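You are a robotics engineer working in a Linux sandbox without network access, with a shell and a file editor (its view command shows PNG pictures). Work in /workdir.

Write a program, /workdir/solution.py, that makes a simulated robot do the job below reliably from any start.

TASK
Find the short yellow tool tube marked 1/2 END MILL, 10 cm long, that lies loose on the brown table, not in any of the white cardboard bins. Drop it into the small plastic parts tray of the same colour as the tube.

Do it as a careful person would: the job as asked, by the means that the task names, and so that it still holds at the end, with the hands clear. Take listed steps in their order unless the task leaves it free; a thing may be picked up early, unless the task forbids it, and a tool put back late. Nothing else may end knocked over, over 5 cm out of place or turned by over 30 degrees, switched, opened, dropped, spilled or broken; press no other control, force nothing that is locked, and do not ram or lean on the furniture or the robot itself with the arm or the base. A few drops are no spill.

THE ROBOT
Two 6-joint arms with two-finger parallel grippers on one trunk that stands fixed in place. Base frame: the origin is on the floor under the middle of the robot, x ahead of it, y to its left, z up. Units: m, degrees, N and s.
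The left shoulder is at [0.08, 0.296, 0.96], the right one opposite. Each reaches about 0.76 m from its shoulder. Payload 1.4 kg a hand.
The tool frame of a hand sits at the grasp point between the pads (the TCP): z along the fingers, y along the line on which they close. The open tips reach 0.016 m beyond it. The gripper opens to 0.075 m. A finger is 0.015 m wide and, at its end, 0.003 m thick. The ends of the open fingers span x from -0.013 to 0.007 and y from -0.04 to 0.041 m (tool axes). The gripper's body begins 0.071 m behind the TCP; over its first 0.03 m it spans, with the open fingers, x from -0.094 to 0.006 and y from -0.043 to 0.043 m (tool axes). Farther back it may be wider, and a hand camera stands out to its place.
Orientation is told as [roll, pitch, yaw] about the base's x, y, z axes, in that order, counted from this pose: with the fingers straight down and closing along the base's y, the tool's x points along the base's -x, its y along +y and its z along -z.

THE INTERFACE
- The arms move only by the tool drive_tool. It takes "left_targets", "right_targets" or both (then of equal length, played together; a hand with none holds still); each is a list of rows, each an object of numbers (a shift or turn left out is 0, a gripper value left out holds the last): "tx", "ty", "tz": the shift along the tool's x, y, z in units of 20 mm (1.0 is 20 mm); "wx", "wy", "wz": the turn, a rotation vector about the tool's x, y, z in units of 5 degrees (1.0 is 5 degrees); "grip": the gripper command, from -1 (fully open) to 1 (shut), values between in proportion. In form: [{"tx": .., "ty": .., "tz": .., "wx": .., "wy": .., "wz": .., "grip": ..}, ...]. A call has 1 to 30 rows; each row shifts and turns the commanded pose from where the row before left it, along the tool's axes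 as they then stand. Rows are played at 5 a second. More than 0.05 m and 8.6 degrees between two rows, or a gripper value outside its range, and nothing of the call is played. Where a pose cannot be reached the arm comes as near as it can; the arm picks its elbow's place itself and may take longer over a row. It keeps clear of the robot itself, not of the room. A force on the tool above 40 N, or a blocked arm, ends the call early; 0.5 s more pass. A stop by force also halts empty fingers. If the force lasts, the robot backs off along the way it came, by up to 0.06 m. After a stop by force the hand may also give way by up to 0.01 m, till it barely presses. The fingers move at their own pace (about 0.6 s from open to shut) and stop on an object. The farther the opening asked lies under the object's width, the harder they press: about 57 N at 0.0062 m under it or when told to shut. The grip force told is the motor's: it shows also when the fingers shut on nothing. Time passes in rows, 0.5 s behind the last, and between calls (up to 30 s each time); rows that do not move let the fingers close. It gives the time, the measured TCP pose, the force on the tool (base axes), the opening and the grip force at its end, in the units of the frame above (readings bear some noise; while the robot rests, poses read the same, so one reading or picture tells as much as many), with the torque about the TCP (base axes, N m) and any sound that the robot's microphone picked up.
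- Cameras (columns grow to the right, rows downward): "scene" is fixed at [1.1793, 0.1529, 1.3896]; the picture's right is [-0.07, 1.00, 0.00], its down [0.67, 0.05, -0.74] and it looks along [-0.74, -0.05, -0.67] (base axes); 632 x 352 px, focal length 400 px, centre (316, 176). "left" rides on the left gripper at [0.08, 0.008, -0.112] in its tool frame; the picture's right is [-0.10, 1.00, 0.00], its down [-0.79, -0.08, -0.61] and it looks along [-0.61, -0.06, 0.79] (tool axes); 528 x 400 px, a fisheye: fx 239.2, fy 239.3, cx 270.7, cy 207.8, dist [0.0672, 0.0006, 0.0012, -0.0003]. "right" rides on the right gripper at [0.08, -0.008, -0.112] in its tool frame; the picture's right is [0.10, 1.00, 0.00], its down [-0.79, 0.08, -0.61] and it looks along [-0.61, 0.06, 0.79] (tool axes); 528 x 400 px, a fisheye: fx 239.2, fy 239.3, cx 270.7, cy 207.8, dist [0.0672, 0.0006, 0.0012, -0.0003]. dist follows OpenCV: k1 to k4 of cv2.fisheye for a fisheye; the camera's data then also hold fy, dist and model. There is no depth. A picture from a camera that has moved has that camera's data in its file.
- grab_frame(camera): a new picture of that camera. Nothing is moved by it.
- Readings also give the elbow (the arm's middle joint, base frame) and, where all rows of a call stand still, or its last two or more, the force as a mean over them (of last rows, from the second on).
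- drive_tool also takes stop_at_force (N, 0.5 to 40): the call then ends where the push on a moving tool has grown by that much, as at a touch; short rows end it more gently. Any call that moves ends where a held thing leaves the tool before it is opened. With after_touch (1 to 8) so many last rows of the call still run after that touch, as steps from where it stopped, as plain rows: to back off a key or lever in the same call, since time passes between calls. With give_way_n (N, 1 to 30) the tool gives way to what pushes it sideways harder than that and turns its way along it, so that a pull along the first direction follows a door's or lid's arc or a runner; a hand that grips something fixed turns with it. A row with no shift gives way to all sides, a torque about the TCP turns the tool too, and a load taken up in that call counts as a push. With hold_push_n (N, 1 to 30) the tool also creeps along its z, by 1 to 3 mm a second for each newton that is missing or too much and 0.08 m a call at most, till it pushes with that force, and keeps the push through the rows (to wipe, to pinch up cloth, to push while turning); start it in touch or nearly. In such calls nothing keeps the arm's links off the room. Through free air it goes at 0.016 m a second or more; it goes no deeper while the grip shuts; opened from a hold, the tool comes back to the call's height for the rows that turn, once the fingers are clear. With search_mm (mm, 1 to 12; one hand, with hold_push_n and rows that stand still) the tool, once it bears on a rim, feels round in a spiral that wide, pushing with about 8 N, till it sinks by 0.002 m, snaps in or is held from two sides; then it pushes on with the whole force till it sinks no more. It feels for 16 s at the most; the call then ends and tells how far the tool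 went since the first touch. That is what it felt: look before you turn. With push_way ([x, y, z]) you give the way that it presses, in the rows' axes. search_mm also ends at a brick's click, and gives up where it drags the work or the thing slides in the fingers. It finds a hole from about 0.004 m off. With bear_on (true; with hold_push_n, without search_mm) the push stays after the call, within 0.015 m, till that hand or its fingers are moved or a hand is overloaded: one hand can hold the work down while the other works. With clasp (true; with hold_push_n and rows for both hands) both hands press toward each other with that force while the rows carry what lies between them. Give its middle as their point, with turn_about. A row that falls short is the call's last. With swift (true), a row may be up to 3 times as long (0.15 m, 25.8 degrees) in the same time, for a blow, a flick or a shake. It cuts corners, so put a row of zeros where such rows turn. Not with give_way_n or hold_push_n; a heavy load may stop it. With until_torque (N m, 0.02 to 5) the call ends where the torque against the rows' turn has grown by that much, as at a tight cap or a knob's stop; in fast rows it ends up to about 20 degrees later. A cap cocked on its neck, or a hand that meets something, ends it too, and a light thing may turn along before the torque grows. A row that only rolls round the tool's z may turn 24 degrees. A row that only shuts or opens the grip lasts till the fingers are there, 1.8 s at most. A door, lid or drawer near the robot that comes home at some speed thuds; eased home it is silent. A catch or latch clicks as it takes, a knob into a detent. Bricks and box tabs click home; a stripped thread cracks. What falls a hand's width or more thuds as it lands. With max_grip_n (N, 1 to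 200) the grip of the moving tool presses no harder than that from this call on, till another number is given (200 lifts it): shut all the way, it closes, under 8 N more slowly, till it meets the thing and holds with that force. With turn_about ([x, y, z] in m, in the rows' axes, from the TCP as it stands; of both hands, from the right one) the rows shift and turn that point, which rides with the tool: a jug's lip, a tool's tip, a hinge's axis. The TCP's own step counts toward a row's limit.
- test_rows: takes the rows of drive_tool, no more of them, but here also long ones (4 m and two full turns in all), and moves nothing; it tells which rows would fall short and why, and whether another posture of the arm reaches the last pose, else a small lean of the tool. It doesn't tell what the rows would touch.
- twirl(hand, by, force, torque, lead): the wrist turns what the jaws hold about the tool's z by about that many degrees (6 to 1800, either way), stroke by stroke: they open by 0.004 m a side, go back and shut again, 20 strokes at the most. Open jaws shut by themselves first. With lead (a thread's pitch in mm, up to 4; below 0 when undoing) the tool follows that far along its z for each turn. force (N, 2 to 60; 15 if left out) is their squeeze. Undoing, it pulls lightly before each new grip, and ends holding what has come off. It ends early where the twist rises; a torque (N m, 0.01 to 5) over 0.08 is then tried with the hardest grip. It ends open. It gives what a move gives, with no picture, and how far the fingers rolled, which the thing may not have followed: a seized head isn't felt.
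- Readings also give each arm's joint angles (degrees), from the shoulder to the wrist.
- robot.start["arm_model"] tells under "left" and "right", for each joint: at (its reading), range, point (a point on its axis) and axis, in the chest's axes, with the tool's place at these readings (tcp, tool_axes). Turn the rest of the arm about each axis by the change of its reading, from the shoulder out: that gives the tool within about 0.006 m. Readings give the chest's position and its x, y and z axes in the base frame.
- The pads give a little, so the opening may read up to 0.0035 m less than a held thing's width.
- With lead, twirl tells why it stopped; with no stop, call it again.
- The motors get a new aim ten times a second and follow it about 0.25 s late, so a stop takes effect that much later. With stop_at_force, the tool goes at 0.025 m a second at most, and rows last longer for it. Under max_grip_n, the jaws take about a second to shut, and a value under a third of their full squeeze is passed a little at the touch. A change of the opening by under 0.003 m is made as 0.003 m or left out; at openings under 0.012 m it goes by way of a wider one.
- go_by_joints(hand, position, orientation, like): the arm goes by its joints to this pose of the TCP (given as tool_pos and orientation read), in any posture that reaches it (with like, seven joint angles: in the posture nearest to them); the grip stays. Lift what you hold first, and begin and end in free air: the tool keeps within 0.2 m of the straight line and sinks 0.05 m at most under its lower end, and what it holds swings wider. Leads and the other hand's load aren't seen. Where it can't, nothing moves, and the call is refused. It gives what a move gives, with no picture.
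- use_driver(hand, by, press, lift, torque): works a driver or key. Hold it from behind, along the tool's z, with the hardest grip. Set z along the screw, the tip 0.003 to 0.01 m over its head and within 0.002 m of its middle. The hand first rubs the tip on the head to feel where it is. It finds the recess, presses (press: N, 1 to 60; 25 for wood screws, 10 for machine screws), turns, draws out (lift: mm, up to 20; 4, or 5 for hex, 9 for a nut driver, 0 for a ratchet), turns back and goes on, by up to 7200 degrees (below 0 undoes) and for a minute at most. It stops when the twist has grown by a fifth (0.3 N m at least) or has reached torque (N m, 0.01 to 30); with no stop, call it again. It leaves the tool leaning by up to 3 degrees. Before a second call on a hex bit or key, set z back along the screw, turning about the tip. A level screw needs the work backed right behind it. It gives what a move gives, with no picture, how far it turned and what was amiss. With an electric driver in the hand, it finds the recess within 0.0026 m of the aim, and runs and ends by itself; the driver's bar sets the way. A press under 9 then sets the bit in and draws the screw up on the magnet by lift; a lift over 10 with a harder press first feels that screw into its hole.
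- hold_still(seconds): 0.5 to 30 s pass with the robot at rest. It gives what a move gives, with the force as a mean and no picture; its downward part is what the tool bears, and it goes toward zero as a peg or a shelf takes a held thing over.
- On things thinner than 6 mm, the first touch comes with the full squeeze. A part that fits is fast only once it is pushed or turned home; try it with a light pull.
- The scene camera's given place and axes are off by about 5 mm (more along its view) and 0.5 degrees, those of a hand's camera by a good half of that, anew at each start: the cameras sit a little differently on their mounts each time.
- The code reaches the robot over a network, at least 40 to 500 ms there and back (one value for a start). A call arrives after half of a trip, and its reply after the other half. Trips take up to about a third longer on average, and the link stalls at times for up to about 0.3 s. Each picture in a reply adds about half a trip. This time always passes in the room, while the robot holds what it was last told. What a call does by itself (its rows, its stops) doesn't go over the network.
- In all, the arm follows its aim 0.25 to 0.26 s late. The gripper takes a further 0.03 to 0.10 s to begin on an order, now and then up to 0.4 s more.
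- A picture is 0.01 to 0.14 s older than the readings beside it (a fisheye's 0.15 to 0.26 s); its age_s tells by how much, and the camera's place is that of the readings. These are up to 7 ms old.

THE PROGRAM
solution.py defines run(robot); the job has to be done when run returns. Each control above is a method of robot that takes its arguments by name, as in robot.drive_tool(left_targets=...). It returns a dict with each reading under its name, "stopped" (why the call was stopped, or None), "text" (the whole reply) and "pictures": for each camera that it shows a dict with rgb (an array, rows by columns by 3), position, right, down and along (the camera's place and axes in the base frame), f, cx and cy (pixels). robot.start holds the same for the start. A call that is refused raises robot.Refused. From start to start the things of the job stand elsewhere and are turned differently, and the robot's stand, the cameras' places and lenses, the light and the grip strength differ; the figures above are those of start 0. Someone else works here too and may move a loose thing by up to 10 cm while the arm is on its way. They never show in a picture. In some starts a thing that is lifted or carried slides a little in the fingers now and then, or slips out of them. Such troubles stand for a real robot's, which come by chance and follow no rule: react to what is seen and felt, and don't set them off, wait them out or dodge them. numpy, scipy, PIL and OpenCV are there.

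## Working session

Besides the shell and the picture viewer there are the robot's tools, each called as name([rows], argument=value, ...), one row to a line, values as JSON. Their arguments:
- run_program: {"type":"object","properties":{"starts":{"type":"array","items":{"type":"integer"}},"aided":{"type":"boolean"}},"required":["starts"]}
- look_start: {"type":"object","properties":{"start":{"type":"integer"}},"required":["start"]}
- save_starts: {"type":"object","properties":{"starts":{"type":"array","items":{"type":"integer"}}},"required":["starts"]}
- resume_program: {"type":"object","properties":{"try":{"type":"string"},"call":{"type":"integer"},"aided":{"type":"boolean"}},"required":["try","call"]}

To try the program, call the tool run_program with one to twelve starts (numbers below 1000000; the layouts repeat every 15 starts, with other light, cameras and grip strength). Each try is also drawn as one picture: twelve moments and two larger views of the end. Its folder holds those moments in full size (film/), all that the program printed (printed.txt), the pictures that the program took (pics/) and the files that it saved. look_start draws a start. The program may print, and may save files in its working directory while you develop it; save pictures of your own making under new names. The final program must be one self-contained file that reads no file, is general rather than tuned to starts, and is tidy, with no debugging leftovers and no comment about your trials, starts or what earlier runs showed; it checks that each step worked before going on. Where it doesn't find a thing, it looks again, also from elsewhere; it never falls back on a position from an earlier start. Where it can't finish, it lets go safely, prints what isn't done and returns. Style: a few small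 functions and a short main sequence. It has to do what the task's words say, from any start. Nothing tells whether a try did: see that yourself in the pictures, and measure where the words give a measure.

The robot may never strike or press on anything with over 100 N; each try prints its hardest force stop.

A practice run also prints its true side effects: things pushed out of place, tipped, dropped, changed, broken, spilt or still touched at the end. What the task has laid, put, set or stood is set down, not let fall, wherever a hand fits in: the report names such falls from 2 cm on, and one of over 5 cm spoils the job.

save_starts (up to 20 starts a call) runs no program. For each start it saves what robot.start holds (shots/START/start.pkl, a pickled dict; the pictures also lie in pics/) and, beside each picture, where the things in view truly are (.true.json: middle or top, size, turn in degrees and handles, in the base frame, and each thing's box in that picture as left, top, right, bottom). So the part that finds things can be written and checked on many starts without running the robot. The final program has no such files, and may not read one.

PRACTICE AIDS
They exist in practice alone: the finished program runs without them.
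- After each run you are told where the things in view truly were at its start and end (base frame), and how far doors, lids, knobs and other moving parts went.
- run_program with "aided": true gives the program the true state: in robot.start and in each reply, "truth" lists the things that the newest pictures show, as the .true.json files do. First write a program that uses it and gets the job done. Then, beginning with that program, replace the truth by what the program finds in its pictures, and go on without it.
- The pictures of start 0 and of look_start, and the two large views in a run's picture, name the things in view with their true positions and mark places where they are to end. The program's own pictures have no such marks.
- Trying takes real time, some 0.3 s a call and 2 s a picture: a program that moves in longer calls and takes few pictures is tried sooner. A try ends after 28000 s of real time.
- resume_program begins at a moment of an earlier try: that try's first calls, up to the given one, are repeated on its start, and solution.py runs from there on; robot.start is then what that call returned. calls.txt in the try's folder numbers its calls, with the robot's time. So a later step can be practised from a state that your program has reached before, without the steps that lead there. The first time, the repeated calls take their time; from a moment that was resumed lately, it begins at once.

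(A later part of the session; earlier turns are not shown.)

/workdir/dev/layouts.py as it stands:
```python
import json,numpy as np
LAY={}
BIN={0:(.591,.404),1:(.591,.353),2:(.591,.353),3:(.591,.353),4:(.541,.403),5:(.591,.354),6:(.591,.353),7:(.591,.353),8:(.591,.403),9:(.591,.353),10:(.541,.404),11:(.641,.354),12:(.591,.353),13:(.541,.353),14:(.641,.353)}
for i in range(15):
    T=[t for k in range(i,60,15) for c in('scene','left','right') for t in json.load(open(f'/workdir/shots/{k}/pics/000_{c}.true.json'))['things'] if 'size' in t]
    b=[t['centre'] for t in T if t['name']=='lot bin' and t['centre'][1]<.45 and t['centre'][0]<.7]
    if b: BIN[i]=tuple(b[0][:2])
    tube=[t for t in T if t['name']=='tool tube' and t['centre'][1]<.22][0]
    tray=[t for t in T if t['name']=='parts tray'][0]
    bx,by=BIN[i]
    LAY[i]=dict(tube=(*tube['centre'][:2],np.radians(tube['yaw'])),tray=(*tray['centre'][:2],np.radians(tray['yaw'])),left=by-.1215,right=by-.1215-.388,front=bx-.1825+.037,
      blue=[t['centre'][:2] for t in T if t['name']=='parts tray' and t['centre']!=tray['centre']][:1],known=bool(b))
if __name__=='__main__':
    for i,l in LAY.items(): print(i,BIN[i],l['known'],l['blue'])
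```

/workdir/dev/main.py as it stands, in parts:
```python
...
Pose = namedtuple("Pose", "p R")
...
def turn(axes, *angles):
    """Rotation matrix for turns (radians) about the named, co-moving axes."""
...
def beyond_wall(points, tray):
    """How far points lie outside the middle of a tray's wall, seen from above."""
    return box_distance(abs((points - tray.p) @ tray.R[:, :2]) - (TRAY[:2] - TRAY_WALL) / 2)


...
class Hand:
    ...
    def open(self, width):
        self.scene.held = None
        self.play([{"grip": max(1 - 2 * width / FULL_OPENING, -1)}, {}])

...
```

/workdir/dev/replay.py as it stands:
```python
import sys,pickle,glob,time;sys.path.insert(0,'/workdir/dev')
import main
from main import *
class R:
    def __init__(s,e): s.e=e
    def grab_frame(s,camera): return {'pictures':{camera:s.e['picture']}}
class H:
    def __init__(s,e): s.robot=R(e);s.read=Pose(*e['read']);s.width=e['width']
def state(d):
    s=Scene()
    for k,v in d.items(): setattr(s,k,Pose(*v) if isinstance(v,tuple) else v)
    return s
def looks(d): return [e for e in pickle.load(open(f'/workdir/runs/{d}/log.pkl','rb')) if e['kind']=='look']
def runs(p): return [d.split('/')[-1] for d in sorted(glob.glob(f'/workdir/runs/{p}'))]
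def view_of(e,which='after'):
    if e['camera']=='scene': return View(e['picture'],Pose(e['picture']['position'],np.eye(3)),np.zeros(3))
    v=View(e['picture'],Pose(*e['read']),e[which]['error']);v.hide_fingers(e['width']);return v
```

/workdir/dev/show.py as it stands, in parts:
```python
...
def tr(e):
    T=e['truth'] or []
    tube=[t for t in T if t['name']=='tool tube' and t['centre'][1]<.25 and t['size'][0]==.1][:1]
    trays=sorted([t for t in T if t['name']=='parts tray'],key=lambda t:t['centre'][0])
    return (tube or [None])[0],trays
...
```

run_program(starts=[110,111,112,113,114,215,216,217,218,219])

```text
start 110: the program ran to its end; ended at 146 s after 83 calls; force stops 0; side effects: none; picture: runs/017_start110/film.png
truly, at the start (base frame, m): tool tube middle [0.549, 0.152, 0.749], turned -111.0 degrees; parts tray middle [0.581, -0.083, 0.755], turned -57.0 degrees; tool tube middle [0.533, 0.377, 0.753], turned -177.0 degrees; drill bit middle [0.596, 0.312, 0.748], turned -176.0 degrees; tool tube middle [0.62, 0.27, 0.756], turned 3.0 degrees; lot bin middle [0.591, 0.353, 0.838], turned -90.0 degrees
truly, at the end (base frame, m): tool tube middle [0.577, -0.08, 0.752], turned 127.0 degrees; parts tray middle [0.581, -0.083, 0.755], turned -57.0 degrees; flange nut middle [0.823, 0.03, 0.751], turned -70.0 degrees; flange nut middle [0.823, 0.07, 0.751], turned -90.0 degrees; tool tube middle [0.62, 0.27, 0.756], turned 3.0 degrees; parts tray middle [0.843, 0.03, 0.755], turned -90.0 degrees; flange nut middle [0.863, -0.01, 0.751], turned 10.0 degrees; flange nut middle [0.863, 0.03, 0.751], turned -10.0 degrees; flange nut middle [0.863, 0.07, 0.751], turned -30.0 degrees; drill bit middle [0.596, 0.312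, 0.748], turned -176.0 degrees; lot bin middle [0.591, 0.353, 0.838], turned -90.0 degrees; tool tube middle [0.533, 0.377, 0.753], turned -177.0 degrees
Setback: stopped in row 8 (left hand): the held thing left the tool; the commanded pose is now the measured one.
Setback: stopped in row 9 (left hand): the held thing left the tool; the commanded pose is now the measured one.
Done: the tube lies in the yellow tray.

start 111: the program ran to its end; ended at 61 s after 38 calls; force stops 0; side effects: none; picture: runs/017_start111/film.png
truly, at the start (base frame, m): tool tube middle [0.568, 0.105, 0.749], turned 131.0 degrees; parts tray middle [0.558, -0.071, 0.755], turned -9.0 degrees; tool tube middle [0.533, 0.377, 0.753], turned -177.0 degrees; drill bit middle [0.596, 0.312, 0.748], turned -176.0 degrees; tool tube middle [0.62, 0.27, 0.756], turned 3.0 degrees; lot bin middle [0.591, 0.353, 0.838], turned -90.0 degrees; drill bit middle [0.62, 0.413, 0.747], turned -176.0 degrees; tool tube middle [0.527, 0.515, 0.759], turned -4.0 degrees; tool tube middle [0.623, 0.446, 0.756], turned 0.0 degrees; tool tube middle [0.531, 0.563, 0.753], turned 7.0 degrees
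truly, at the end (base frame, m): tool tube middle [0.557, -0.067, 0.752], turned 172.0 degrees; parts tray middle [0.558, -0.071, 0.755], turned -9.0 degrees; flange nut middle [0.796, -0.01, 0.751], turned -50.0 degrees; flange nut middle [0.796, 0.03, 0.751], turned -70.0 degrees; flange nut middle [0.796, 0.07, 0.751], turned -90.0 degrees; parts tray middle [0.816, 0.03, 0.755], turned -90.0 degrees; tool tube middle [0.62, 0.27, 0.756], turned 3.0 degrees; flange nut middle [0.836, -0.01, 0.751], turned 10.0 degrees; flange nut middle [0.836, 0.03, 0.751], turned -10.0 degrees; flange nut middle [0.836, 0.07, 0.751], turned -30.0 degrees; drill bit middle [0.596, 0.312, 0.748], turned -176.0 degrees; lot bin middle [0.591, 0.353, 0.838], turned -90.0 degrees; tool tube middle [0.533, 0.377, 0.753], turned -177.0 degrees
truly, parts that move: horizontal mill emergency stop slides from 0 (shut) to 8 (open) mm: 0 at the start, 0 to 0 on the way, 0 at the end
Done: the tube lies in the yellow tray.

start 112: the program ran to its end; ended at 86 s after 47 calls; force stops 0; side effects: none; picture: runs/017_start112/film.png
truly, at the start (base frame, m): tool tube middle [0.509, 0.094, 0.749], turned 79.0 degrees; parts tray middle [0.488, -0.073, 0.755], turned -105.0 degrees; tool tube middle [0.533, 0.377, 0.753], turned -177.0 degrees; tool tube middle [0.62, 0.27, 0.756], turned 3.0 degrees; lot bin middle [0.591, 0.353, 0.838], turned -90.0 degrees
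truly, at the end (base frame, m): tool tube middle [0.486, -0.072, 0.752], turned -112.0 degrees; parts tray middle [0.488, -0.073, 0.755], turned -104.0 degrees; flange nut middle [0.718, -0.01, 0.751], turned -50.0 degrees; flange nut middle [0.718, 0.03, 0.751], turned -70.0 degrees; flange nut middle [0.718, 0.07, 0.751], turned -90.0 degrees; parts tray middle [0.738, 0.03, 0.755], turned -90.0 degrees; flange nut middle [0.758, -0.01, 0.751], turned 10.0 degrees; flange nut middle [0.758, 0.03, 0.751], turned -10.0 degrees; flange nut middle [0.758, 0.07, 0.751], turned -30.0 degrees; lot bin middle [0.591, 0.353, 0.838], turned -90.0 degrees; tool tube middle [0.533, 0.377, 0.753], turned -177.0 degrees
truly, parts that move: horizontal mill emergency stop slides from 0 (shut) to 8 (open) mm: 0 at the start, 0 to 0 on the way, 0 at the end
Done: the tube lies in the yellow tray.

start 113: the program ran to its end; ended at 58 s after 33 calls; force stops 0; side effects: none; picture: runs/017_start113/film.png
truly, at the start (base frame, m): tool tube middle [0.525, 0.149, 0.749], turned -63.0 degrees; parts tray middle [0.708, -0.006, 0.755], turned -66.0 degrees; tool tube middle [0.583, 0.427, 0.753], turned -177.0 degrees; drill bit middle [0.646, 0.362, 0.748], turned -176.0 degrees; tool tube middle [0.67, 0.32, 0.756], turned 3.0 degrees; lot bin middle [0.641, 0.403, 0.838], turned -90.0 degrees; tool tube middle [0.577, 0.565, 0.759], turned -4.0 degrees
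truly, at the end (base frame, m): tool tube middle [0.713, -0.013, 0.752], turned -70.0 degrees; parts tray middle [0.708, -0.006, 0.755], turned -66.0 degrees; flange nut middle [0.834, 0.04, 0.751], turned -50.0 degrees; flange nut middle [0.834, 0.08, 0.751], turned -70.0 degrees; flange nut middle [0.834, 0.12, 0.751], turned -90.0 degrees; parts tray middle [0.854, 0.08, 0.755], turned -90.0 degrees; flange nut middle [0.874, 0.04, 0.751], turned 10.0 degrees; flange nut middle [0.874, 0.08, 0.751], turned -10.0 degrees; flange nut middle [0.874, 0.12, 0.751], turned -30.0 degrees; tool tube middle [0.67, 0.32, 0.756], turned 3.0 degrees; drill bit middle [0.646, 0.362, 0.748], turned -176.0 degrees; lot bin middle [0.641, 0.403, 0.838], turned -90.0 degrees; tool tube middle [0.583, 0.427, 0.753], turned -177.0 degrees
truly, parts that move: horizontal mill emergency stop slides from 0 (shut) to 8 (open) mm: 0 at the start, 0 to 0 on the way, 0 at the end
Done: the tube lies in the yellow tray.

start 114: the program ran to its end; ended at 95 s after 51 calls; force stops 0; side effects: none; picture: runs/017_start114/film.png
truly, at the start (base frame, m): tool tube middle [0.494, 0.155, 0.749], turned -91.0 degrees; parts tray middle [0.596, 0.006, 0.755], turned -63.0 degrees; tool tube middle [0.533, 0.377, 0.753], turned -177.0 degrees; drill bit middle [0.596, 0.312, 0.748], turned -176.0 degrees; tool tube middle [0.62, 0.27, 0.756], turned 3.0 degrees; lot bin middle [0.591, 0.353, 0.838], turned -90.0 degrees; tool tube middle [0.527, 0.515, 0.759], turned -4.0 degrees; drill bit middle [0.62, 0.413, 0.747], turned -176.0 degrees; tool tube middle [0.623, 0.446, 0.756], turned 0.0 degrees; tool tube middle [0.531, 0.563, 0.753], turned 7.0 degrees
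truly, at the end (base frame, m): tool tube middle [0.596, 0.033, 0.767], turned 133.0 degrees; parts tray middle [0.596, 0.006, 0.755], turned -63.0 degrees; flange nut middle [0.799, 0.03, 0.751], turned -70.0 degrees; flange nut middle [0.799, -0.01, 0.751], turned -50.0 degrees; flange nut middle [0.799, 0.07, 0.751], turned -90.0 degrees; tool tube middle [0.62, 0.27, 0.756], turned 3.0 degrees; parts tray middle [0.819, 0.03, 0.755], turned -90.0 degrees; flange nut middle [0.839, 0.03, 0.751], turned -10.0 degrees; flange nut middle [0.839, -0.01, 0.751], turned 10.0 degrees; flange nut middle [0.839, 0.07, 0.751], turned -30.0 degrees; drill bit middle [0.596, 0.312, 0.748], turned -176.0 degrees; lot bin middle [0.591, 0.353, 0.838], turned -90.0 degrees; tool tube middle [0.533, 0.377, 0.753], turned -177.0 degrees; drill bit middle [0.62, 0.413, 0.747], turned -176.0 degrees; tool tube middle [0.623, 0.446, 0.756], turned 0.0 degrees; small carton middle [0.887, 0.298, 0.76], turned 38.0 degrees
Setback: stopped in row 9 (left hand): the held thing left the tool; the commanded pose is now the measured one.
Setback: stopped in row 25 (left hand): the held thing left the tool; the commanded pose is now the measured one.
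Done: the tube lies in the yellow tray.

start 215: the program ran to its end; ended at 73 s after 41 calls; force stops 0; side effects: none; picture: runs/017_start215/film.png
truly, at the start (base frame, m): tool tube middle [0.549, 0.152, 0.749], turned -111.0 degrees; parts tray middle [0.581, -0.083, 0.755], turned -57.0 degrees; tool tube middle [0.533, 0.377, 0.753], turned -177.0 degrees; tool tube middle [0.62, 0.27, 0.756], turned 3.0 degrees; drill bit middle [0.595, 0.313, 0.748], turned -176.0 degrees; lot bin middle [0.591, 0.354, 0.838], turned -90.0 degrees; drill bit middle [0.62, 0.413, 0.747], turned -176.0 degrees; tool tube middle [0.527, 0.515, 0.759], turned -4.0 degrees; tool tube middle [0.623, 0.446, 0.756], turned 0.0 degrees
truly, at the end (base frame, m): tool tube middle [0.582, -0.09, 0.752], turned 121.0 degrees; parts tray middle [0.581, -0.083, 0.755], turned -57.0 degrees; flange nut middle [0.823, -0.01, 0.751], turned -50.0 degrees; flange nut middle [0.823, 0.03, 0.751], turned -70.0 degrees; flange nut middle [0.823, 0.07, 0.751], turned -90.0 degrees; parts tray middle [0.843, 0.03, 0.755], turned -90.0 degrees; tool tube middle [0.62, 0.27, 0.756], turned 3.0 degrees; flange nut middle [0.863, -0.01, 0.751], turned 10.0 degrees; flange nut middle [0.863, 0.03, 0.751], turned -10.0 degrees; flange nut middle [0.863, 0.07, 0.751], turned -30.0 degrees; drill bit middle [0.595, 0.313, 0.748], turned -176.0 degrees; lot bin middle [0.591, 0.354, 0.838], turned -90.0 degrees; tool tube middle [0.533, 0.377, 0.753], turned -177.0 degrees
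Done: the tube lies in the yellow tray.

start 216: the program ran to its end; ended at 59 s after 31 calls; force stops 0; side effects: none; picture: runs/017_start216/film.png
truly, at the start (base frame, m): tool tube middle [0.568, 0.105, 0.749], turned 131.0 degrees; parts tray middle [0.558, -0.071, 0.755], turned -9.0 degrees; tool tube middle [0.527, 0.515, 0.759], turned -4.0 degrees; end mill middle [0.503, 0.594, 0.75], turned -1.0 degrees; tool tube middle [0.531, 0.563, 0.753], turned 7.0 degrees; tool tube middle [0.504, 0.633, 0.756], turned -168.0 degrees; tool tube middle [0.533, 0.377, 0.753], turned -177.0 degrees; tool tube middle [0.522, 0.687, 0.759], turned 8.0 degrees; tool tube middle [0.623, 0.446, 0.756], turned 0.0 degrees; lot bin middle [0.591, 0.353, 0.838], turned -90.0 degrees; drill bit middle [0.62, 0.413, 0.747], turned -176.0 degrees; lot bin middle [0.595, 0.602, 0.838], turned -90.0 degrees; drill bit middle [0.596, 0.312, 0.748], turned -176.0 degrees
truly, at the end (base frame, m): tool tube middle [0.565, -0.062, 0.752], turned -170.0 degrees; parts tray middle [0.558, -0.071, 0.755], turned -9.0 degrees; flange nut middle [0.796, -0.01, 0.751], turned -50.0 degrees; flange nut middle [0.796, 0.03, 0.751], turned -70.0 degrees; flange nut middle [0.796, 0.07, 0.751], turned -90.0 degrees; parts tray middle [0.816, 0.03, 0.755], turned -90.0 degrees; tool tube middle [0.62, 0.27, 0.756], turned 3.0 degrees; flange nut middle [0.836, -0.01, 0.751], turned 10.0 degrees; flange nut middle [0.836, 0.03, 0.751], turned -10.0 degrees; flange nut middle [0.836, 0.07, 0.751], turned -30.0 degrees; lot bin middle [0.591, 0.353, 0.838], turned -90.0 degrees; tool tube middle [0.533, 0.377, 0.753], turned -177.0 degrees
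truly, parts that move: horizontal mill emergency stop slides from 0 (shut) to 8 (open) mm: 0 at the start, 0 to 0 on the way, 0 at the end
Done: the tube lies in the yellow tray.

start 217: the program ran to its end; ended at 68 s after 35 calls; force stops 0; side effects: none; picture: runs/017_start217/film.png
truly, at the start (base frame, m): tool tube middle [0.509, 0.094, 0.749], turned 79.0 degrees; parts tray middle [0.488, -0.073, 0.755], turned -105.0 degrees; tool tube middle [0.533, 0.377, 0.753], turned -177.0 degrees; tool tube middle [0.62, 0.27, 0.756], turned 3.0 degrees; lot bin middle [0.591, 0.353, 0.838], turned -90.0 degrees; drill bit middle [0.62, 0.413, 0.747], turned -176.0 degrees; tool tube middle [0.527, 0.515, 0.759], turned -4.0 degrees; tool tube middle [0.623, 0.446, 0.756], turned 0.0 degrees; flange nut middle [0.718, 0.07, 0.751], turned -90.0 degrees
truly, at the end (base frame, m): tool tube middle [0.491, -0.072, 0.752], turned -113.0 degrees; parts tray middle [0.488, -0.073, 0.755], turned -105.0 degrees; flange nut middle [0.718, -0.01, 0.751], turned -50.0 degrees; flange nut middle [0.718, 0.03, 0.751], turned -70.0 degrees; flange nut middle [0.718, 0.07, 0.751], turned -90.0 degrees; parts tray middle [0.738, 0.03, 0.755], turned -90.0 degrees; flange nut middle [0.758, -0.01, 0.751], turned 10.0 degrees; flange nut middle [0.758, 0.03, 0.751], turned -10.0 degrees; flange nut middle [0.758, 0.07, 0.751], turned -30.0 degrees; tool tube middle [0.62, 0.27, 0.756], turned 3.0 degrees; lot bin middle [0.591, 0.353, 0.838], turned -90.0 degrees
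truly, parts that move: horizontal mill emergency stop slides from 0 (shut) to 8 (open) mm: 0 at the start, 0 to 0 on the way, 0 at the end
Done: the tube lies in the yellow tray.

start 218: the program ran to its end; ended at 64 s after 36 calls; force stops 0; side effects: none; picture: runs/017_start218/film.png
truly, at the start (base frame, m): tool tube middle [0.525, 0.149, 0.749], turned -63.0 degrees; parts tray middle [0.708, -0.006, 0.755], turned -66.0 degrees; tool tube middle [0.583, 0.427, 0.753], turned -177.0 degrees; drill bit middle [0.646, 0.362, 0.748], turned -176.0 degrees; tool tube middle [0.67, 0.32, 0.756], turned 3.0 degrees; lot bin middle [0.641, 0.403, 0.838], turned -90.0 degrees
truly, at the end (base frame, m): tool tube middle [0.701, -0.015, 0.752], turned -59.0 degrees; parts tray middle [0.708, -0.006, 0.755], turned -66.0 degrees; flange nut middle [0.834, 0.04, 0.751], turned -50.0 degrees; flange nut middle [0.834, 0.08, 0.751], turned -70.0 degrees; flange nut middle [0.834, 0.12, 0.751], turned -90.0 degrees; parts tray middle [0.854, 0.08, 0.755], turned -90.0 degrees; flange nut middle [0.874, 0.04, 0.751], turned 10.0 degrees; flange nut middle [0.874, 0.08, 0.751], turned -10.0 degrees; flange nut middle [0.874, 0.12, 0.751], turned -30.0 degrees; tool tube middle [0.67, 0.32, 0.756], turned 3.0 degrees; drill bit middle [0.646, 0.362, 0.748], turned -176.0 degrees; lot bin middle [0.641, 0.403, 0.838], turned -90.0 degrees; tool tube middle [0.583, 0.427, 0.753], turned -177.0 degrees
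truly, parts that move: horizontal mill emergency stop slides from 0 (shut) to 8 (open) mm: 0 at the start, 0 to 0 on the way, 0 at the end
Done: the tube lies in the yellow tray.

start 219: the program ran to its end; ended at 103 s after 58 calls; force stops 0; side effects: none; picture: runs/017_start219/film.png
truly, at the start (base frame, m): tool tube middle [0.494, 0.155, 0.749], turned -91.0 degrees; parts tray middle [0.596, 0.006, 0.755], turned -63.0 degrees; tool tube middle [0.527, 0.515, 0.759], turned -4.0 degrees; end mill middle [0.503, 0.594, 0.75], turned -1.0 degrees; tool tube middle [0.504, 0.633, 0.756], turned -168.0 degrees; tool tube middle [0.531, 0.563, 0.753], turned 7.0 degrees; tool tube middle [0.533, 0.377, 0.753], turned -177.0 degrees; tool tube middle [0.522, 0.687, 0.759], turned 8.0 degrees
truly, at the end (base frame, m): tool tube middle [0.599, 0.008, 0.752], turned 124.0 degrees; parts tray middle [0.596, 0.006, 0.755], turned -63.0 degrees; flange nut middle [0.799, 0.03, 0.751], turned -70.0 degrees; tool tube middle [0.62, 0.27, 0.756], turned 3.0 degrees; flange nut middle [0.799, -0.01, 0.751], turned -50.0 degrees; flange nut middle [0.799, 0.07, 0.751], turned -90.0 degrees; parts tray middle [0.819, 0.03, 0.755], turned -90.0 degrees; flange nut middle [0.839, 0.03, 0.751], turned -10.0 degrees; drill bit middle [0.596, 0.312, 0.748], turned -176.0 degrees; flange nut middle [0.839, -0.01, 0.751], turned 10.0 degrees; flange nut middle [0.839, 0.07, 0.751], turned -30.0 degrees; lot bin middle [0.591, 0.353, 0.838], turned -90.0 degrees; tool tube middle [0.533, 0.377, 0.753], turned -177.0 degrees; drill bit middle [0.62, 0.413, 0.747], turned -176.0 degrees
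Setback: stopped in row 7 (left hand): the held thing left the tool; the commanded pose is now the measured one.
Done: the tube lies in the yellow tray.
```

View /workdir/runs/017_start114/film.png

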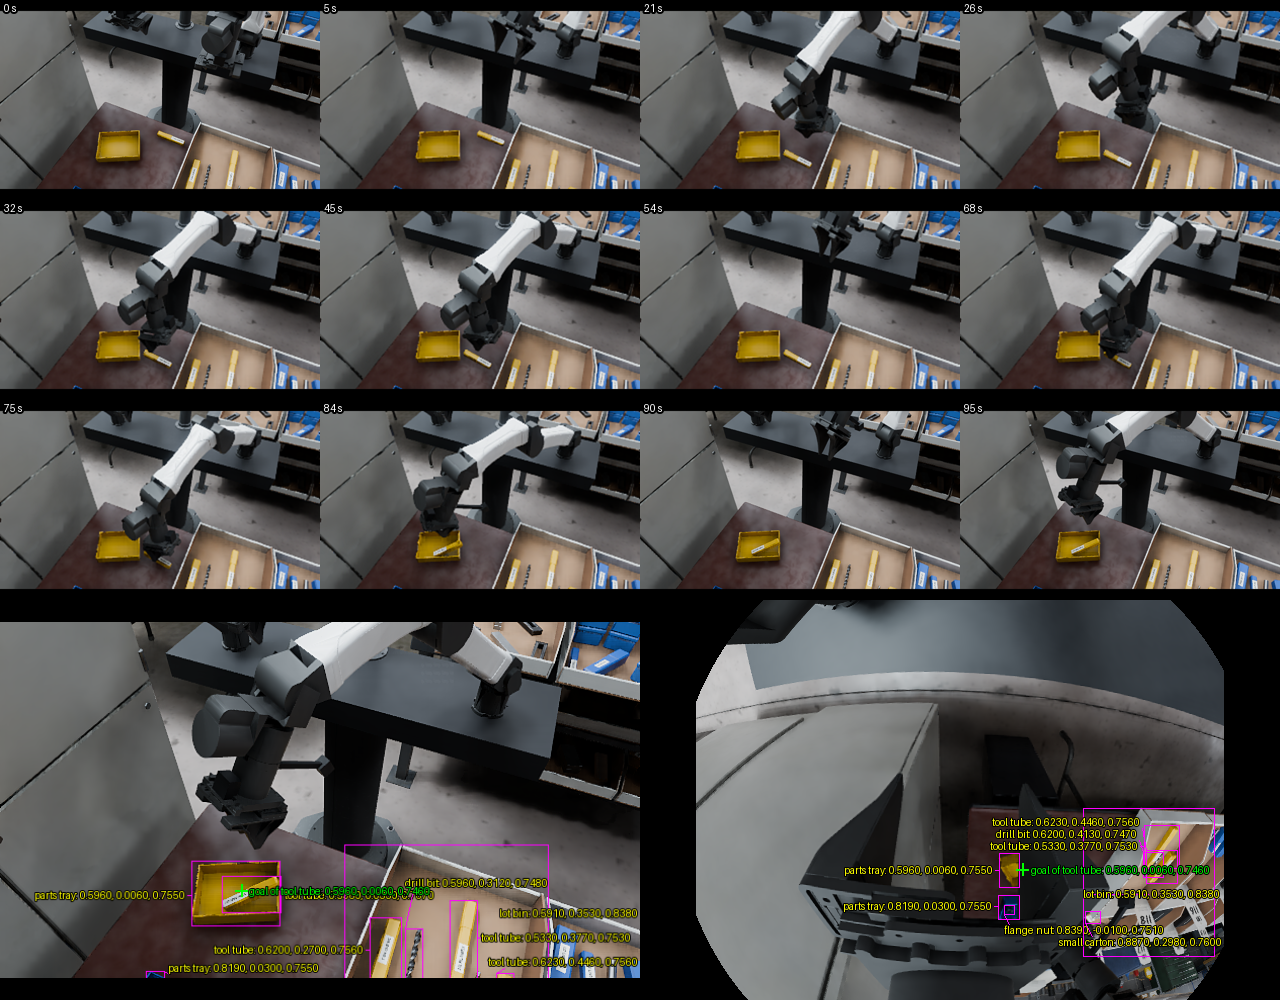

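```bash
cd /workdir && cmp dev/main.py solution.py && ls runs/017_start114/pics && cat runs/017_start114/calls.txt | tr '\n' ';' && ls dev && cat dev/wrap.py && cat dev/wrap_sab.py
```

```text
000_left.json
000_left.png
000_right.json
000_right.png
000_scene.json
000_scene.png
004_left.json
004_left.png
008_left.json
008_left.png
011_left.json
011_left.png
014_left.json
014_left.png
019_left.json
019_left.png
023_left.json
023_left.png
025_left.json
025_left.png
038_left.json
038_left.png
042_left.json
042_left.png
044_left.json
044_left.png
047_left.json
047_left.png
054_left.json
054_left.png
061_left.json
061_left.png
062_scene.json
062_scene.png
064_left.json
064_left.png
1 2.6 s drive_tool;2 5.4 s drive_tool;3 5.6 s grab_frame;4 8.6 s drive_tool;5 14.6 s drive_tool;6 14.7 s grab_frame;7 17.6 s drive_tool;8 18.6 s drive_tool;9 18.8 s grab_frame;10 20.8 s drive_tool;11 20.9 s grab_frame;12 24.9 s drive_tool;13 25.9 s drive_tool;14 27.7 s drive_tool;15 27.9 s grab_frame;16 30.8 s drive_tool;17 31.8 s drive_tool;18 32.0 s grab_frame;19 34.5 s drive_tool;20 34.6 s grab_frame;21 36.0 s drive_tool;22 37.8 s drive_tool;23 39.0 s drive_tool;24 41.7 s drive_tool;25 44.5 s drive_tool;26 45.8 s drive_tool;27 47.8 s drive_tool;28 48.8 s drive_tool;29 54.5 s drive_tool;30 54.6 s grab_frame;31 56.9 s drive_tool;32 62.4 s drive_tool;33 62.5 s grab_frame;34 65.5 s drive_tool;35 65.6 s grab_frame;36 68.1 s drive_tool;37 68.2 s grab_frame;38 69.9 s drive_tool;39 71.5 s drive_tool;40 72.8 s drive_tool;41 75.2 s drive_tool;42 77.5 s drive_tool;43 77.6 s grab_frame;44 83.7 s drive_tool;45 84.9 s drive_tool;46 86.8 s drive_tool;47 89.6 s drive_tool;48 89.8 s grab_frame;49 90.3 s grab_frame;50 94.3 s drive_tool;51 94.4 s grab_frame;cam.py
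events.py
heldstats.py
kin.py
layouts.py
logs.py
main.py
main_v1.py
main_v2.py
motion.py
plan.py
proto_in.py
regress.py
replay.py
seq2.py
seqrun.py
sheet.py
show.py
traymoves.py
vision.py
wrap.py
wrap_peek.py
wrap_sab.py


# ---------------- development wrapper ----------------
import pickle, copy, traceback, time
LOG = []
_run, _look, _View, _play = run, look, View, Hand.play
LAST = {}
class View(_View):
    def __init__(self, picture, *a, **k):
        super().__init__(picture, *a, **k); LAST['view'] = self
class Proxy:
    def __init__(self, robot): self.r = robot; self.start = robot.start; self.Refused = robot.Refused
    def grab_frame(self, **k):
        r = self.r.grab_frame(**k); LAST['frame'] = r; return r
    def drive_tool(self, **k):
        r = self.r.drive_tool(**k); LAST['drive'] = r
        LOG.append(dict(kind='drive', n=len(k.get('left_targets', [])), reading={a: b for a, b in r.items() if a != 'pictures'}))
        if r['stopped'] or 'out of reach' in r['text']: print('CUT', r['stopped'], [l[:150] for l in r['text'].split('\n') if 'reach' in l])
        return r
def look(hand, scene, camera="left", **k):
    before = copy.copy(scene)
    found = _look(hand, scene, camera, **k)
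    import sys
    LOG.append(dict(kind='look', by=sys._getframe(1).f_code.co_name, camera=camera, picture=LAST['frame']['pictures'][camera], truth=LAST['frame'].get('truth'),
                    read=tuple(hand.read), aim=tuple(hand.aim), width=hand.width, found=list(found), texture=getattr(LAST['view'], 'texture', None),
                    before={k: tuple(v) if isinstance(v, Pose) else v for k, v in vars(before).items()},
                    after={k: tuple(v) if isinstance(v, Pose) else v for k, v in vars(scene).items()}))
    return found
def run(robot):
    try:
        _run(Proxy(robot))
    except Exception:
        traceback.print_exc(); print(traceback.format_exc())
    pickle.dump(LOG, open('log.pkl', 'wb'))
    print('clock', LAST['drive']['clock'], 'looks', sum(e['kind'] == 'look' for e in LOG))

# ---------------- practice: let go at awkward places first ----------------
_deliver = deliver
SAB = {'n': 0}
def deliver(hand, scene):
    SAB['n'] += 1
    rng = np.random.default_rng(int(1e4 * sum(hand.robot.start['left_tool_pos'])) + SAB['n'])
    if SAB['n'] > 2:
        return _deliver(hand, scene)
    if SAB['n'] == 2:
        for _ in range(2000):
            yaw = rng.uniform(-np.pi, np.pi); gap = rng.uniform(.012, .03)
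            spot = lying(np.array([rng.uniform(.5, .7), scene.bins - gap - .05 * abs(np.sin(yaw)) - .0095 * abs(np.cos(yaw)), yaw]), TUBE)
            target = raised(compose(spot, invert(scene.held)), 0.012)
            if clearance(target, 0.036, scene) > 0.008 and pose_cost(target, 0.036, scene) < 6: break
        else:
            return _deliver(hand, scene)
        print('SAB wall', np.round(spot.p, 3), round(yaw, 2), round(gap, 3))
        hand.rise(HIGH); hand.move(backed_off(target, HIGH)); hand.settle(raised(target, NEAR), 1); hand.settle(target, 1)
        return hand.open(0.03)
    plan = close_in(hand, scene, "tray", plan_drop, drop_option, DROP_SPAN)
    release = drop_option(plan, scene)[1]
    tube = compose(release, scene.held)
    for _ in range(200):
        kind = rng.choice([1, 3, 3])
        shift, yaw = [([rng.uniform(.024, .045), rng.uniform(-.02, .02)], 0), ([rng.uniform(.07, .11), rng.uniform(-.02, .02)], 0),
                      ([rng.uniform(-.02, .02), rng.uniform(.02, .06)], rng.uniform(-1, 1)), ([rng.uniform(-.03, .03), rng.uniform(.064, .08)], 0)][kind]
        shift = np.r_[shift * rng.choice([-1, 1], 2), 0]
        p = scene.tray.p + scene.tray.R @ shift; p[2] = tube.p[2] + 0.04
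        target = compose(Pose(p, turn("z", yaw) @ tube.R), invert(scene.held))
        if pose_cost(target, 0.036, scene) < 4 and p[1] > scene.bins - 0.33 and p[0] > 0.47: break
    print('SAB', kind, np.round(shift * 1000), round(yaw, 2))
    hand.move(raised(hand.pose, 0.02)); hand.move(target); hand.settle(target, 1); hand.open(RELEASE_OPENING)
```

```bash
cd /workdir && python3 -c "
from PIL import Image
d='runs/017_start114/'
a=Image.open(d+'pics/064_left.png').convert('RGB'); b=Image.open(d+'pics/061_left.png').convert('RGB'); c=Image.open(d+'pics/062_scene.png').convert('RGB'); e=Image.open(d+'film/11_95s.png').convert('RGB')
print(a.size,c.size,e.size)
W=Image.new('RGB',(1600,1000))
W.paste(a.resize((792,600),Image.LANCZOS),(0,0)); W.paste(b.resize((792,600),Image.LANCZOS),(800,0))
W.paste(c.crop((170,200,330,300)).resize((640,400),Image.LANCZOS),(0,600))
W.paste(e.resize((711,400),Image.LANCZOS),(800,600))
W.save('/tmp/z114.png')
"; cat dev/proto_in.py; cat dev/wrap_peek.py; ls runs | awk -F_ '{print $1}' | uniq -c
```

```text
(528, 400) (632, 352) (640, 400)
import sys;sys.path.insert(0,'/workdir/dev')
from replay import *
import cam
from show import tr,err
from multiprocessing import Pool
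def edges_of(view,scene):
    def outline(height,shrink): return view.miss(view.rays,view.local(raised(scene.tray,height-TRAY[2]/2)),np.r_[TRAY[:2]-shrink,0])
    px=view.focal/np.linalg.norm(view.local(scene.tray).p-view.origin)*0.001
    rim,floor=outline(TRAY[2],TRAY_WALL),outline(TRAY_WALL,2*TRAY_WALL)
    plain=view.covered(view.local(scene.tray),TRAY,-3*px)&view.free&(abs(rim)>1.5+3*px)&((abs(floor)>1+2*px)|(rim>0))
    for c in corners(TRAY-TRAY_WALL)[::2]*[1,1,0]:
        plain&=~view.covered(view.local(compose(scene.tray,Pose(c,np.eye(3)))),[0.006,0.006,TRAY[2]],1.5)
    gy,gx=np.gradient(np.log(cv2.GaussianBlur(view.green,(0,0),1.0)+10))
    return plain,gx,gy
def fit(view,scene):
    plain,gx,gy=edges_of(view,scene);slope=np.hypot(gx,gy)
    base=np.median(slope[plain]);w=np.clip((slope-2*base)/0.04,0,1)*plain
    idx=np.random.default_rng(0).permutation(np.flatnonzero(w>0.3))[:200]
    if len(idx)<10: return None,w,(0,0,0)
    rays,ww=view.rays.reshape(-1,3)[idx],w.ravel()[idx]
    def cost(v):
        m=view.miss(rays,view.local(resting(v,scene.trays)),TUBE)
        return (ww*(1-np.exp(-np.maximum(m,0)**2/4)-0.5*np.exp(-m**2/4))).sum(-1)/ww.sum()
    c,v=cheapest(search(cost,np.r_[scene.tray.p[:2],yaw],np.array([.06,.06,.5])) for yaw in np.arange(4)*np.pi/4)
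    P=resting(v,scene.trays);m=view.miss(rays,view.local(P),TUBE)
    return P,w,(c,(m<2).mean(),(w>.3).sum()/plain.sum())
def job(a):
    d,k=a;e=looks(d)[k];s=state(e['after']);view=view_of(e);P,w,st=fit(view,s);t,_=tr(e)
    pic=e['picture'];im=np.ascontiguousarray((255*(pic['rgb']/255)**.8).astype(np.uint8));im[w>.3]=(im[w>.3]*.5+[127,0,127])
    m=view.covered(view.local(s.tray),TRAY);ys,xs=np.nonzero(m);cx,cy=xs.mean(),ys.mean();r=.6*max(np.ptp(xs),np.ptp(ys));sc=200/(2*r)
    M=np.array([[sc,0,100-sc*cx],[0,sc,100-sc*cy]]);o=cv2.warpAffine(im,M,(200,200),flags=cv2.INTER_CUBIC)
    if P: 
        mm=cv2.warpAffine(view.covered(view.local(P),TUBE).astype(np.float32),M,(200,200))>.5;cv2.drawContours(o,cv2.findContours(mm.astype(np.uint8),0,1)[0],-1,(0,255,255),1)
    cv2.putText(o,'%s %s'%(d.split('start')[1],P and '%d'%((P.p[2]-.74)*1000)),(2,14),0,.5,(255,255,255),1);cv2.putText(o,'%.2f %.2f %.2f'%st,(2,195),0,.5,(255,255,255),1)
    return o
if __name__=='__main__':
    J=[(d,len(looks(d))-1) for d in runs('01[0-3]*') if 'start47' not in d][-26:]+[(d,2) for d in runs('009_start2[0-4]')]+[('013_start47',55)]
    with Pool(2) as p: ims=p.map(job,J)
    while len(ims)%8: ims.append(0*ims[0])
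    cv2.imwrite('/tmp/m0.png',np.vstack([np.hstack(ims[i:i+8]) for i in range(0,len(ims),8)])[...,::-1])


# ---------------- development wrapper ----------------
import pickle, copy, traceback, time
LOG = []
_run, _look, _View, _play = run, look, View, Hand.play
LAST = {}
class View(_View):
    def __init__(self, picture, *a, **k):
        super().__init__(picture, *a, **k); LAST['view'] = self
class Proxy:
    def __init__(self, robot): self.r = robot; self.start = robot.start; self.Refused = robot.Refused
    def grab_frame(self, **k):
        r = self.r.grab_frame(**k); LAST['frame'] = r; return r
    def drive_tool(self, **k):
        r = self.r.drive_tool(**k); LAST['drive'] = r
        LOG.append(dict(kind='drive', n=len(k.get('left_targets', [])), reading={a: b for a, b in r.items() if a != 'pictures'}))
        if r['stopped'] or 'out of reach' in r['text']: print('CUT', r['stopped'], [l[:150] for l in r['text'].split('\n') if 'reach' in l])
        return r
def look(hand, scene, camera="left"):
    before = copy.copy(scene)
    found = _look(hand, scene, camera)
    import sys
    LOG.append(dict(kind='look', by=sys._getframe(1).f_code.co_name, camera=camera, picture=LAST['frame']['pictures'][camera], truth=LAST['frame'].get('truth'),
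                    read=tuple(hand.read), aim=tuple(hand.aim), width=hand.width, found=list(found), texture=getattr(LAST['view'], 'texture', None),
                    before={k: tuple(v) if isinstance(v, Pose) else v for k, v in vars(before).items()},
                    after={k: tuple(v) if isinstance(v, Pose) else v for k, v in vars(scene).items()}))
    return found
def run(robot):
    try:
        _run(Proxy(robot))
    except Exception:
        traceback.print_exc(); print(traceback.format_exc())
    pickle.dump(LOG, open('log.pkl', 'wb'))
    print('clock', LAST['drive']['clock'], 'looks', sum(e['kind'] == 'look' for e in LOG))

_pick = pick
def pick(hand, scene):
    if not LAST.get('peeked'):
        LAST['peeked'] = 1
        tube_i_peek(hand, scene)
    return _pick(hand, scene)
def tube_i_peek(hand, scene):
    hand.move(view_into_tray(scene)); look(hand, scene); hand.rise(HIGH); hand.move(viewpoint(*VIEWPOINTS[0]), 0.03); look(hand, scene)
      1 002
      1 005
      6 006
     10 007
      2 008
     12 009
     12 010
      8 011
      2 012
      8 013
      6 014
      6 015
     10 016
     10 017
```

View /tmp/z114.png

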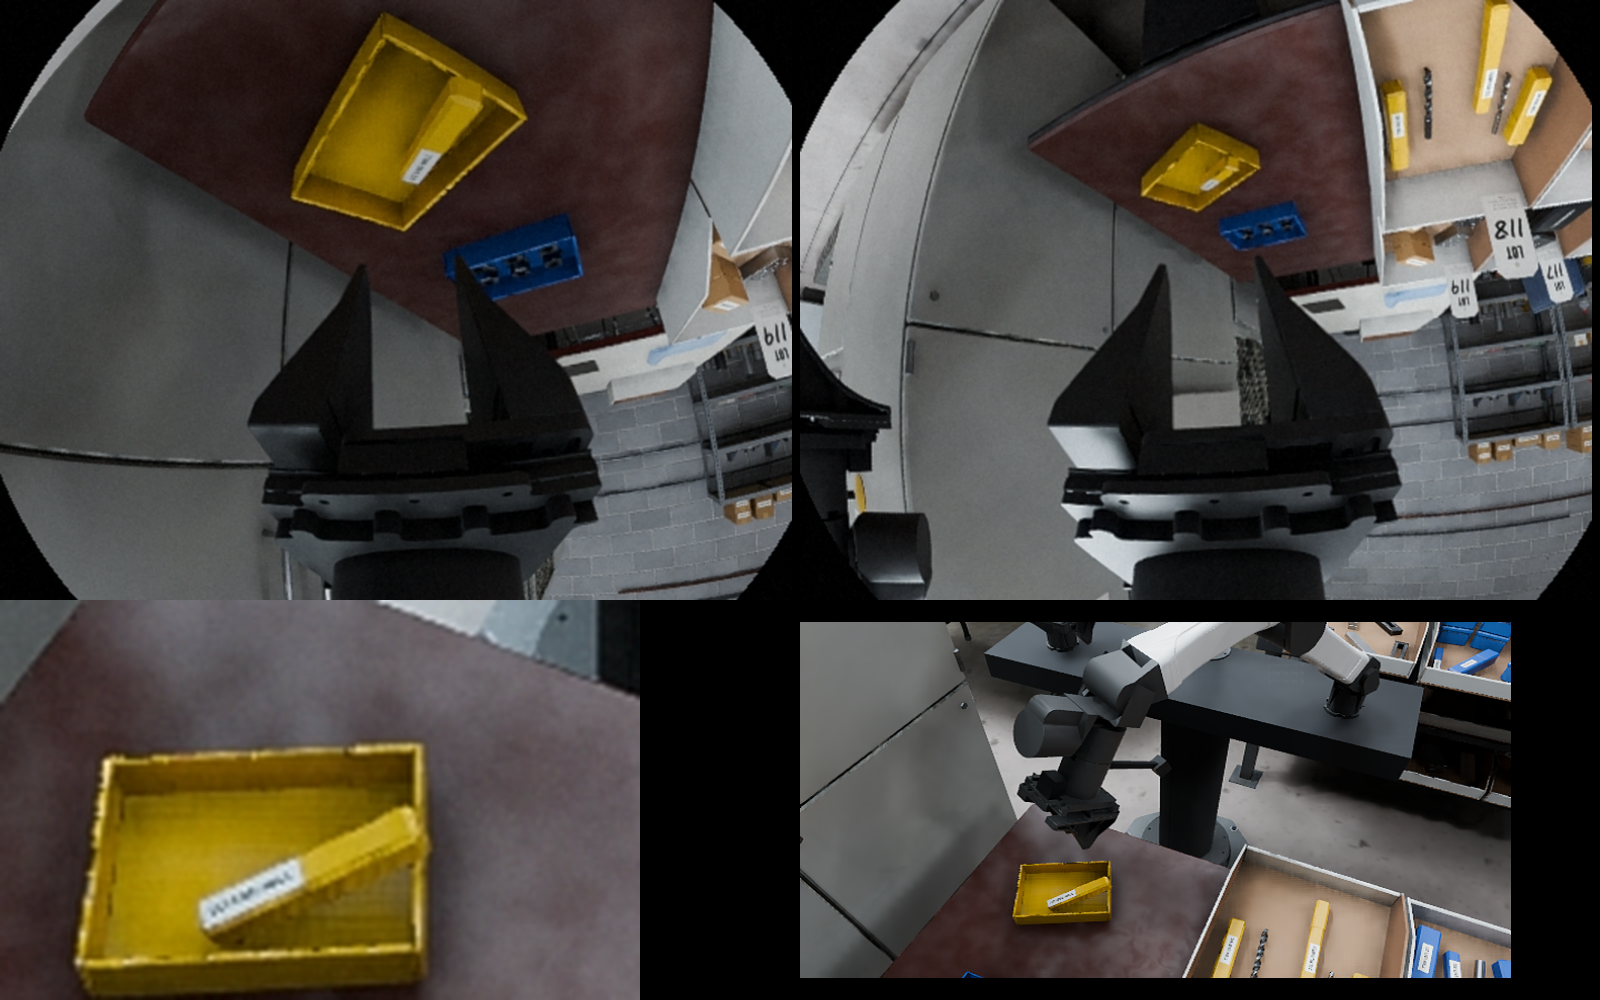

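```bash
cd /workdir && cat dev/replay.py && sed -n 1,40p dev/show.py && cat dev/cam.py | head -60 && cat runs/017_start114/pics/064_left.json && nproc && ls runs/*/log.pkl | wc -l
```

```text
import sys,pickle,glob,time;sys.path.insert(0,'/workdir/dev')
import main
from main import *
class R:
    def __init__(s,e): s.e=e
    def grab_frame(s,camera): return {'pictures':{camera:s.e['picture']}}
class H:
    def __init__(s,e): s.robot=R(e);s.read=Pose(*e['read']);s.width=e['width']
def state(d):
    s=Scene()
    for k,v in d.items(): setattr(s,k,Pose(*v) if isinstance(v,tuple) else v)
    return s
def looks(d): return [e for e in pickle.load(open(f'/workdir/runs/{d}/log.pkl','rb')) if e['kind']=='look']
def runs(p): return [d.split('/')[-1] for d in sorted(glob.glob(f'/workdir/runs/{p}'))]
def view_of(e,which='after'):
    if e['camera']=='scene': return View(e['picture'],Pose(e['picture']['position'],np.eye(3)),np.zeros(3))
    v=View(e['picture'],Pose(*e['read']),e[which]['error']);v.hide_fingers(e['width']);return v
import sys,pickle,glob;sys.path.insert(0,'/workdir/dev')
from main import *
import cam
from layouts import LAY
np.set_printoptions(precision=0,suppress=True,linewidth=220)
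def tr(e):
    T=e['truth'] or []
    tube=[t for t in T if t['name']=='tool tube' and t['centre'][1]<.25 and t['size'][0]==.1][:1]
    trays=sorted([t for t in T if t['name']=='parts tray'],key=lambda t:t['centre'][0])
    return (tube or [None])[0],trays
def err(Q,t):
    if Q is None or t is None: return '-'
    Q=Pose(*Q);return '(%d %d %d|%d)'%(*np.round((Q.p-t['centre'])*1000),round((np.degrees(np.arctan2(Q.R[1,0],Q.R[0,0]))-t['yaw']+90)%180-90))
def table(d,drives=False):
    L=pickle.load(open(f'/workdir/runs/{d}/log.pkl','rb'));wall=LAY[int(d.split('start')[1])%15]['left'];k=0
    for e in L:
        if e['kind']=='drive':
            r=e['reading']
            if drives: print('     drive',e['n'],r['clock'],np.array(r['left_tool_pos'])*1000,np.array(r['left_orientation']),'F',np.array(r['left_force']),r['left_grip_width'],r['stopped'] or '')
            continue
        a=e['after'];tube,trays=tr(e);f=e['found']
        tray=min(trays,key=lambda t:np.linalg.norm(a['tray'][0]-t['centre'])) if trays and a['tray'] else None
        s='%2d %-6s %-5s z%3d w%2d err%s wall %s'%(k,e['by'][:6],e['camera'],(e['read'][0][2]-.74)*1000,e['width']*1000,np.r_[np.degrees(a['error'][:2]),a['error'][2]*1000],a['bins'] and round((a['bins']-wall)*1000));k+=1
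        if 'tray' in f: s+=' tray'+err(a['tray'],tray)
        if 'tube' in f: s+=' tube'+err(a['tube'],tube)
        if a['held']:
            t=displaced(Pose(*e['read']),-a['error']);h=compose(t,Pose(*a['held']))
            s+=(' HELD' if 'held' in f else ' held')+err(h,tube)+'tilt %d/%s'%(abs(np.degrees(np.arcsin(h.R[2,0]))),tube and tube['tilt'])
        s+=' blue'*('blue_tray' in f)+' CONTENT'*('content' in f)
        if e['texture'] is not None and e['by'].startswith(('tube','surv')): s+=' tex%s'%(e['texture']*1000)
        print(s)
def sheet(d,idx=None,out='/tmp/m0.png',cols=4,S=.75):
    L=[e for e in pickle.load(open(f'/workdir/runs/{d}/log.pkl','rb')) if e['kind']=='look'];ims=[]
    for k,e in enumerate(L):
        if idx and k not in idx: continue
        a=e['after'];pic=e['picture'];im=np.ascontiguousarray((255*(pic['rgb']/255)**.8).astype(np.uint8));read=Pose(*e['read'])
        M=compose(read,invert(displaced(read,-a['error']))) if e['camera']!='scene' else Pose(np.zeros(3),np.eye(3))
        for n,size in('tube',TUBE),('tray',TRAY),('blue_tray',TRAY),('held',TUBE):
            if a[n] and not(n=='tube' and a['held']) and not (n=='held' and e['camera']=='scene'):
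                b=compose(read if n=='held' else M,Pose(*a[n]))
import numpy as np, cv2
def project(cam,P):
    d=np.asarray(P,float)-cam['position']
    x,y,z=d@cam['right'],d@cam['down'],d@cam['along']
    if 'dist' in cam:
        r=np.hypot(x,y)+1e-12; t=np.arctan2(r,z); k=cam['dist']
        s=t*(1+k[0]*t**2+k[1]*t**4+k[2]*t**6+k[3]*t**8)/r
        return np.stack([cam['cx']+cam['f']*x*s,cam['cy']+cam['fy']*y*s],-1)
    return np.stack([cam['cx']+cam['f']*x/z,cam['cy']+cam['f']*y/z],-1)
def rays(cam,uv):
    uv=np.asarray(uv,float)
    x=(uv[...,0]-cam['cx'])/cam['f'];y=(uv[...,1]-cam['cy'])/cam.get('fy',cam['f']);z=np.ones_like(x)
    if 'dist' in cam:
        r=np.hypot(x,y)+1e-12;t=r.copy();k=cam['dist']
        for _ in range(8): t=r/(1+k[0]*t**2+k[1]*t**4+k[2]*t**6+k[3]*t**8)
        x,y,z=x*np.sin(t)/r,y*np.sin(t)/r,np.cos(t)
    d=x[...,None]*cam['right']+y[...,None]*cam['down']+z[...,None]*cam['along']
    return d/np.linalg.norm(d,axis=-1,keepdims=True)
def boxedges(lo,hi):
    c=np.array([[(lo,hi)[(i>>k)&1][k] for k in range(3)] for i in range(8)],float)
    return [(c[i],c[i|1<<k]) for i in range(8) for k in range(3) if not i>>k&1]
def draw(im,cam,edges,S,col,R=np.eye(3),p=np.zeros(3),off=(0,0)):
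    for a,b in edges:
        P=np.linspace(a,b,8)@R.T+p
        uv=(project(cam,P)+0.5-off)*S-0.5
        cv2.polylines(im,[np.round(uv*8).astype(np.int32)],False,col,1,cv2.LINE_AA,3)
{"position": [0.455, 0.0959, 0.9462], "right": [0.5422, 0.8369, 0.0758], "down": [0.3099, -0.283, 0.9077], "along": [0.781, -0.4686, -0.4128], "f": 239.2, "cx": 270.7, "cy": 207.8, "fy": 239.3, "dist": [0.0672, 0.0006, 0.0012, -0.0003], "model": "fisheye", "age_s": 0.242}2
71
```

```bash
cd /workdir && cat > dev/inset.py <<'EOF'
import sys;sys.path.insert(0,'/workdir/dev')
from replay import *
from show import tr
out=[]
for d in runs('0*'):
    try: L=looks(d)
    except Exception as ex: continue
    for k,e in enumerate(L):
        a=e['after']
        if not e['truth'] or a.get('held') or not a.get('tray') or 'tray' not in e['found'] or 'error' not in a: continue
        t,trays=tr(e)
        if not trays: continue
        T=min(trays,key=lambda t:np.linalg.norm(a['tray'][0]-t['centre']))
        if np.linalg.norm(a['tray'][0]-T['centre'])>.04: continue
        TP=Pose(np.array(T['centre']),turn('z',np.radians(T['yaw'])))
        inside=t is not None and beyond_wall(np.array(t['centre']),TP)<0
        steep=np.linalg.norm(np.array(e['picture']['position'])-TP.p)
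        if inside or (e['camera']=='left' and steep<.3 and e['by'].startswith(('surv','tube'))):
            out.append(dict(d=d,k=k,e=e,tube=t,tray=T,inside=inside,dist=steep))
pickle.dump(out,open('/tmp/inset.pkl','wb'))
import collections
print(collections.Counter((o['e']['camera'],o['inside'],o['inside'] and o['tube']['centre'][2]>.757,o['dist']<.3) for o in out))
print([(o['d'],o['k'],o['tube']) for o in out if o['inside']][-1])
print([(o['d'],o['k'],round(o['dist'],2)) for o in out if o['inside'] and o['tube']['centre'][2]>.757 and o['e']['camera']=='left'])
EOF
python3 dev/inset.py
```

```text
Counter({('left', np.True_, False, np.False_): 103, ('left', np.True_, False, np.True_): 48, ('scene', np.True_, False, np.False_): 46, ('left', np.False_, np.False_, np.True_): 18, ('left', np.True_, True, np.False_): 2, ('scene', np.True_, True, np.False_): 2, ('left', np.True_, True, np.True_): 2})
('015_start69', 27, {'name': 'tool tube', 'centre': [0.59, 0.002, 0.752], 'size': [0.1, 0.019, 0.019], 'yaw': -66.0, 'tilt': 180, 'foot_top_z': [0.743, 0.762]})
[('013_start49', 10, np.float64(0.45)), ('013_start49', 12, np.float64(0.25)), ('013_start51', 7, np.float64(0.52)), ('013_start51', 9, np.float64(0.27))]
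```

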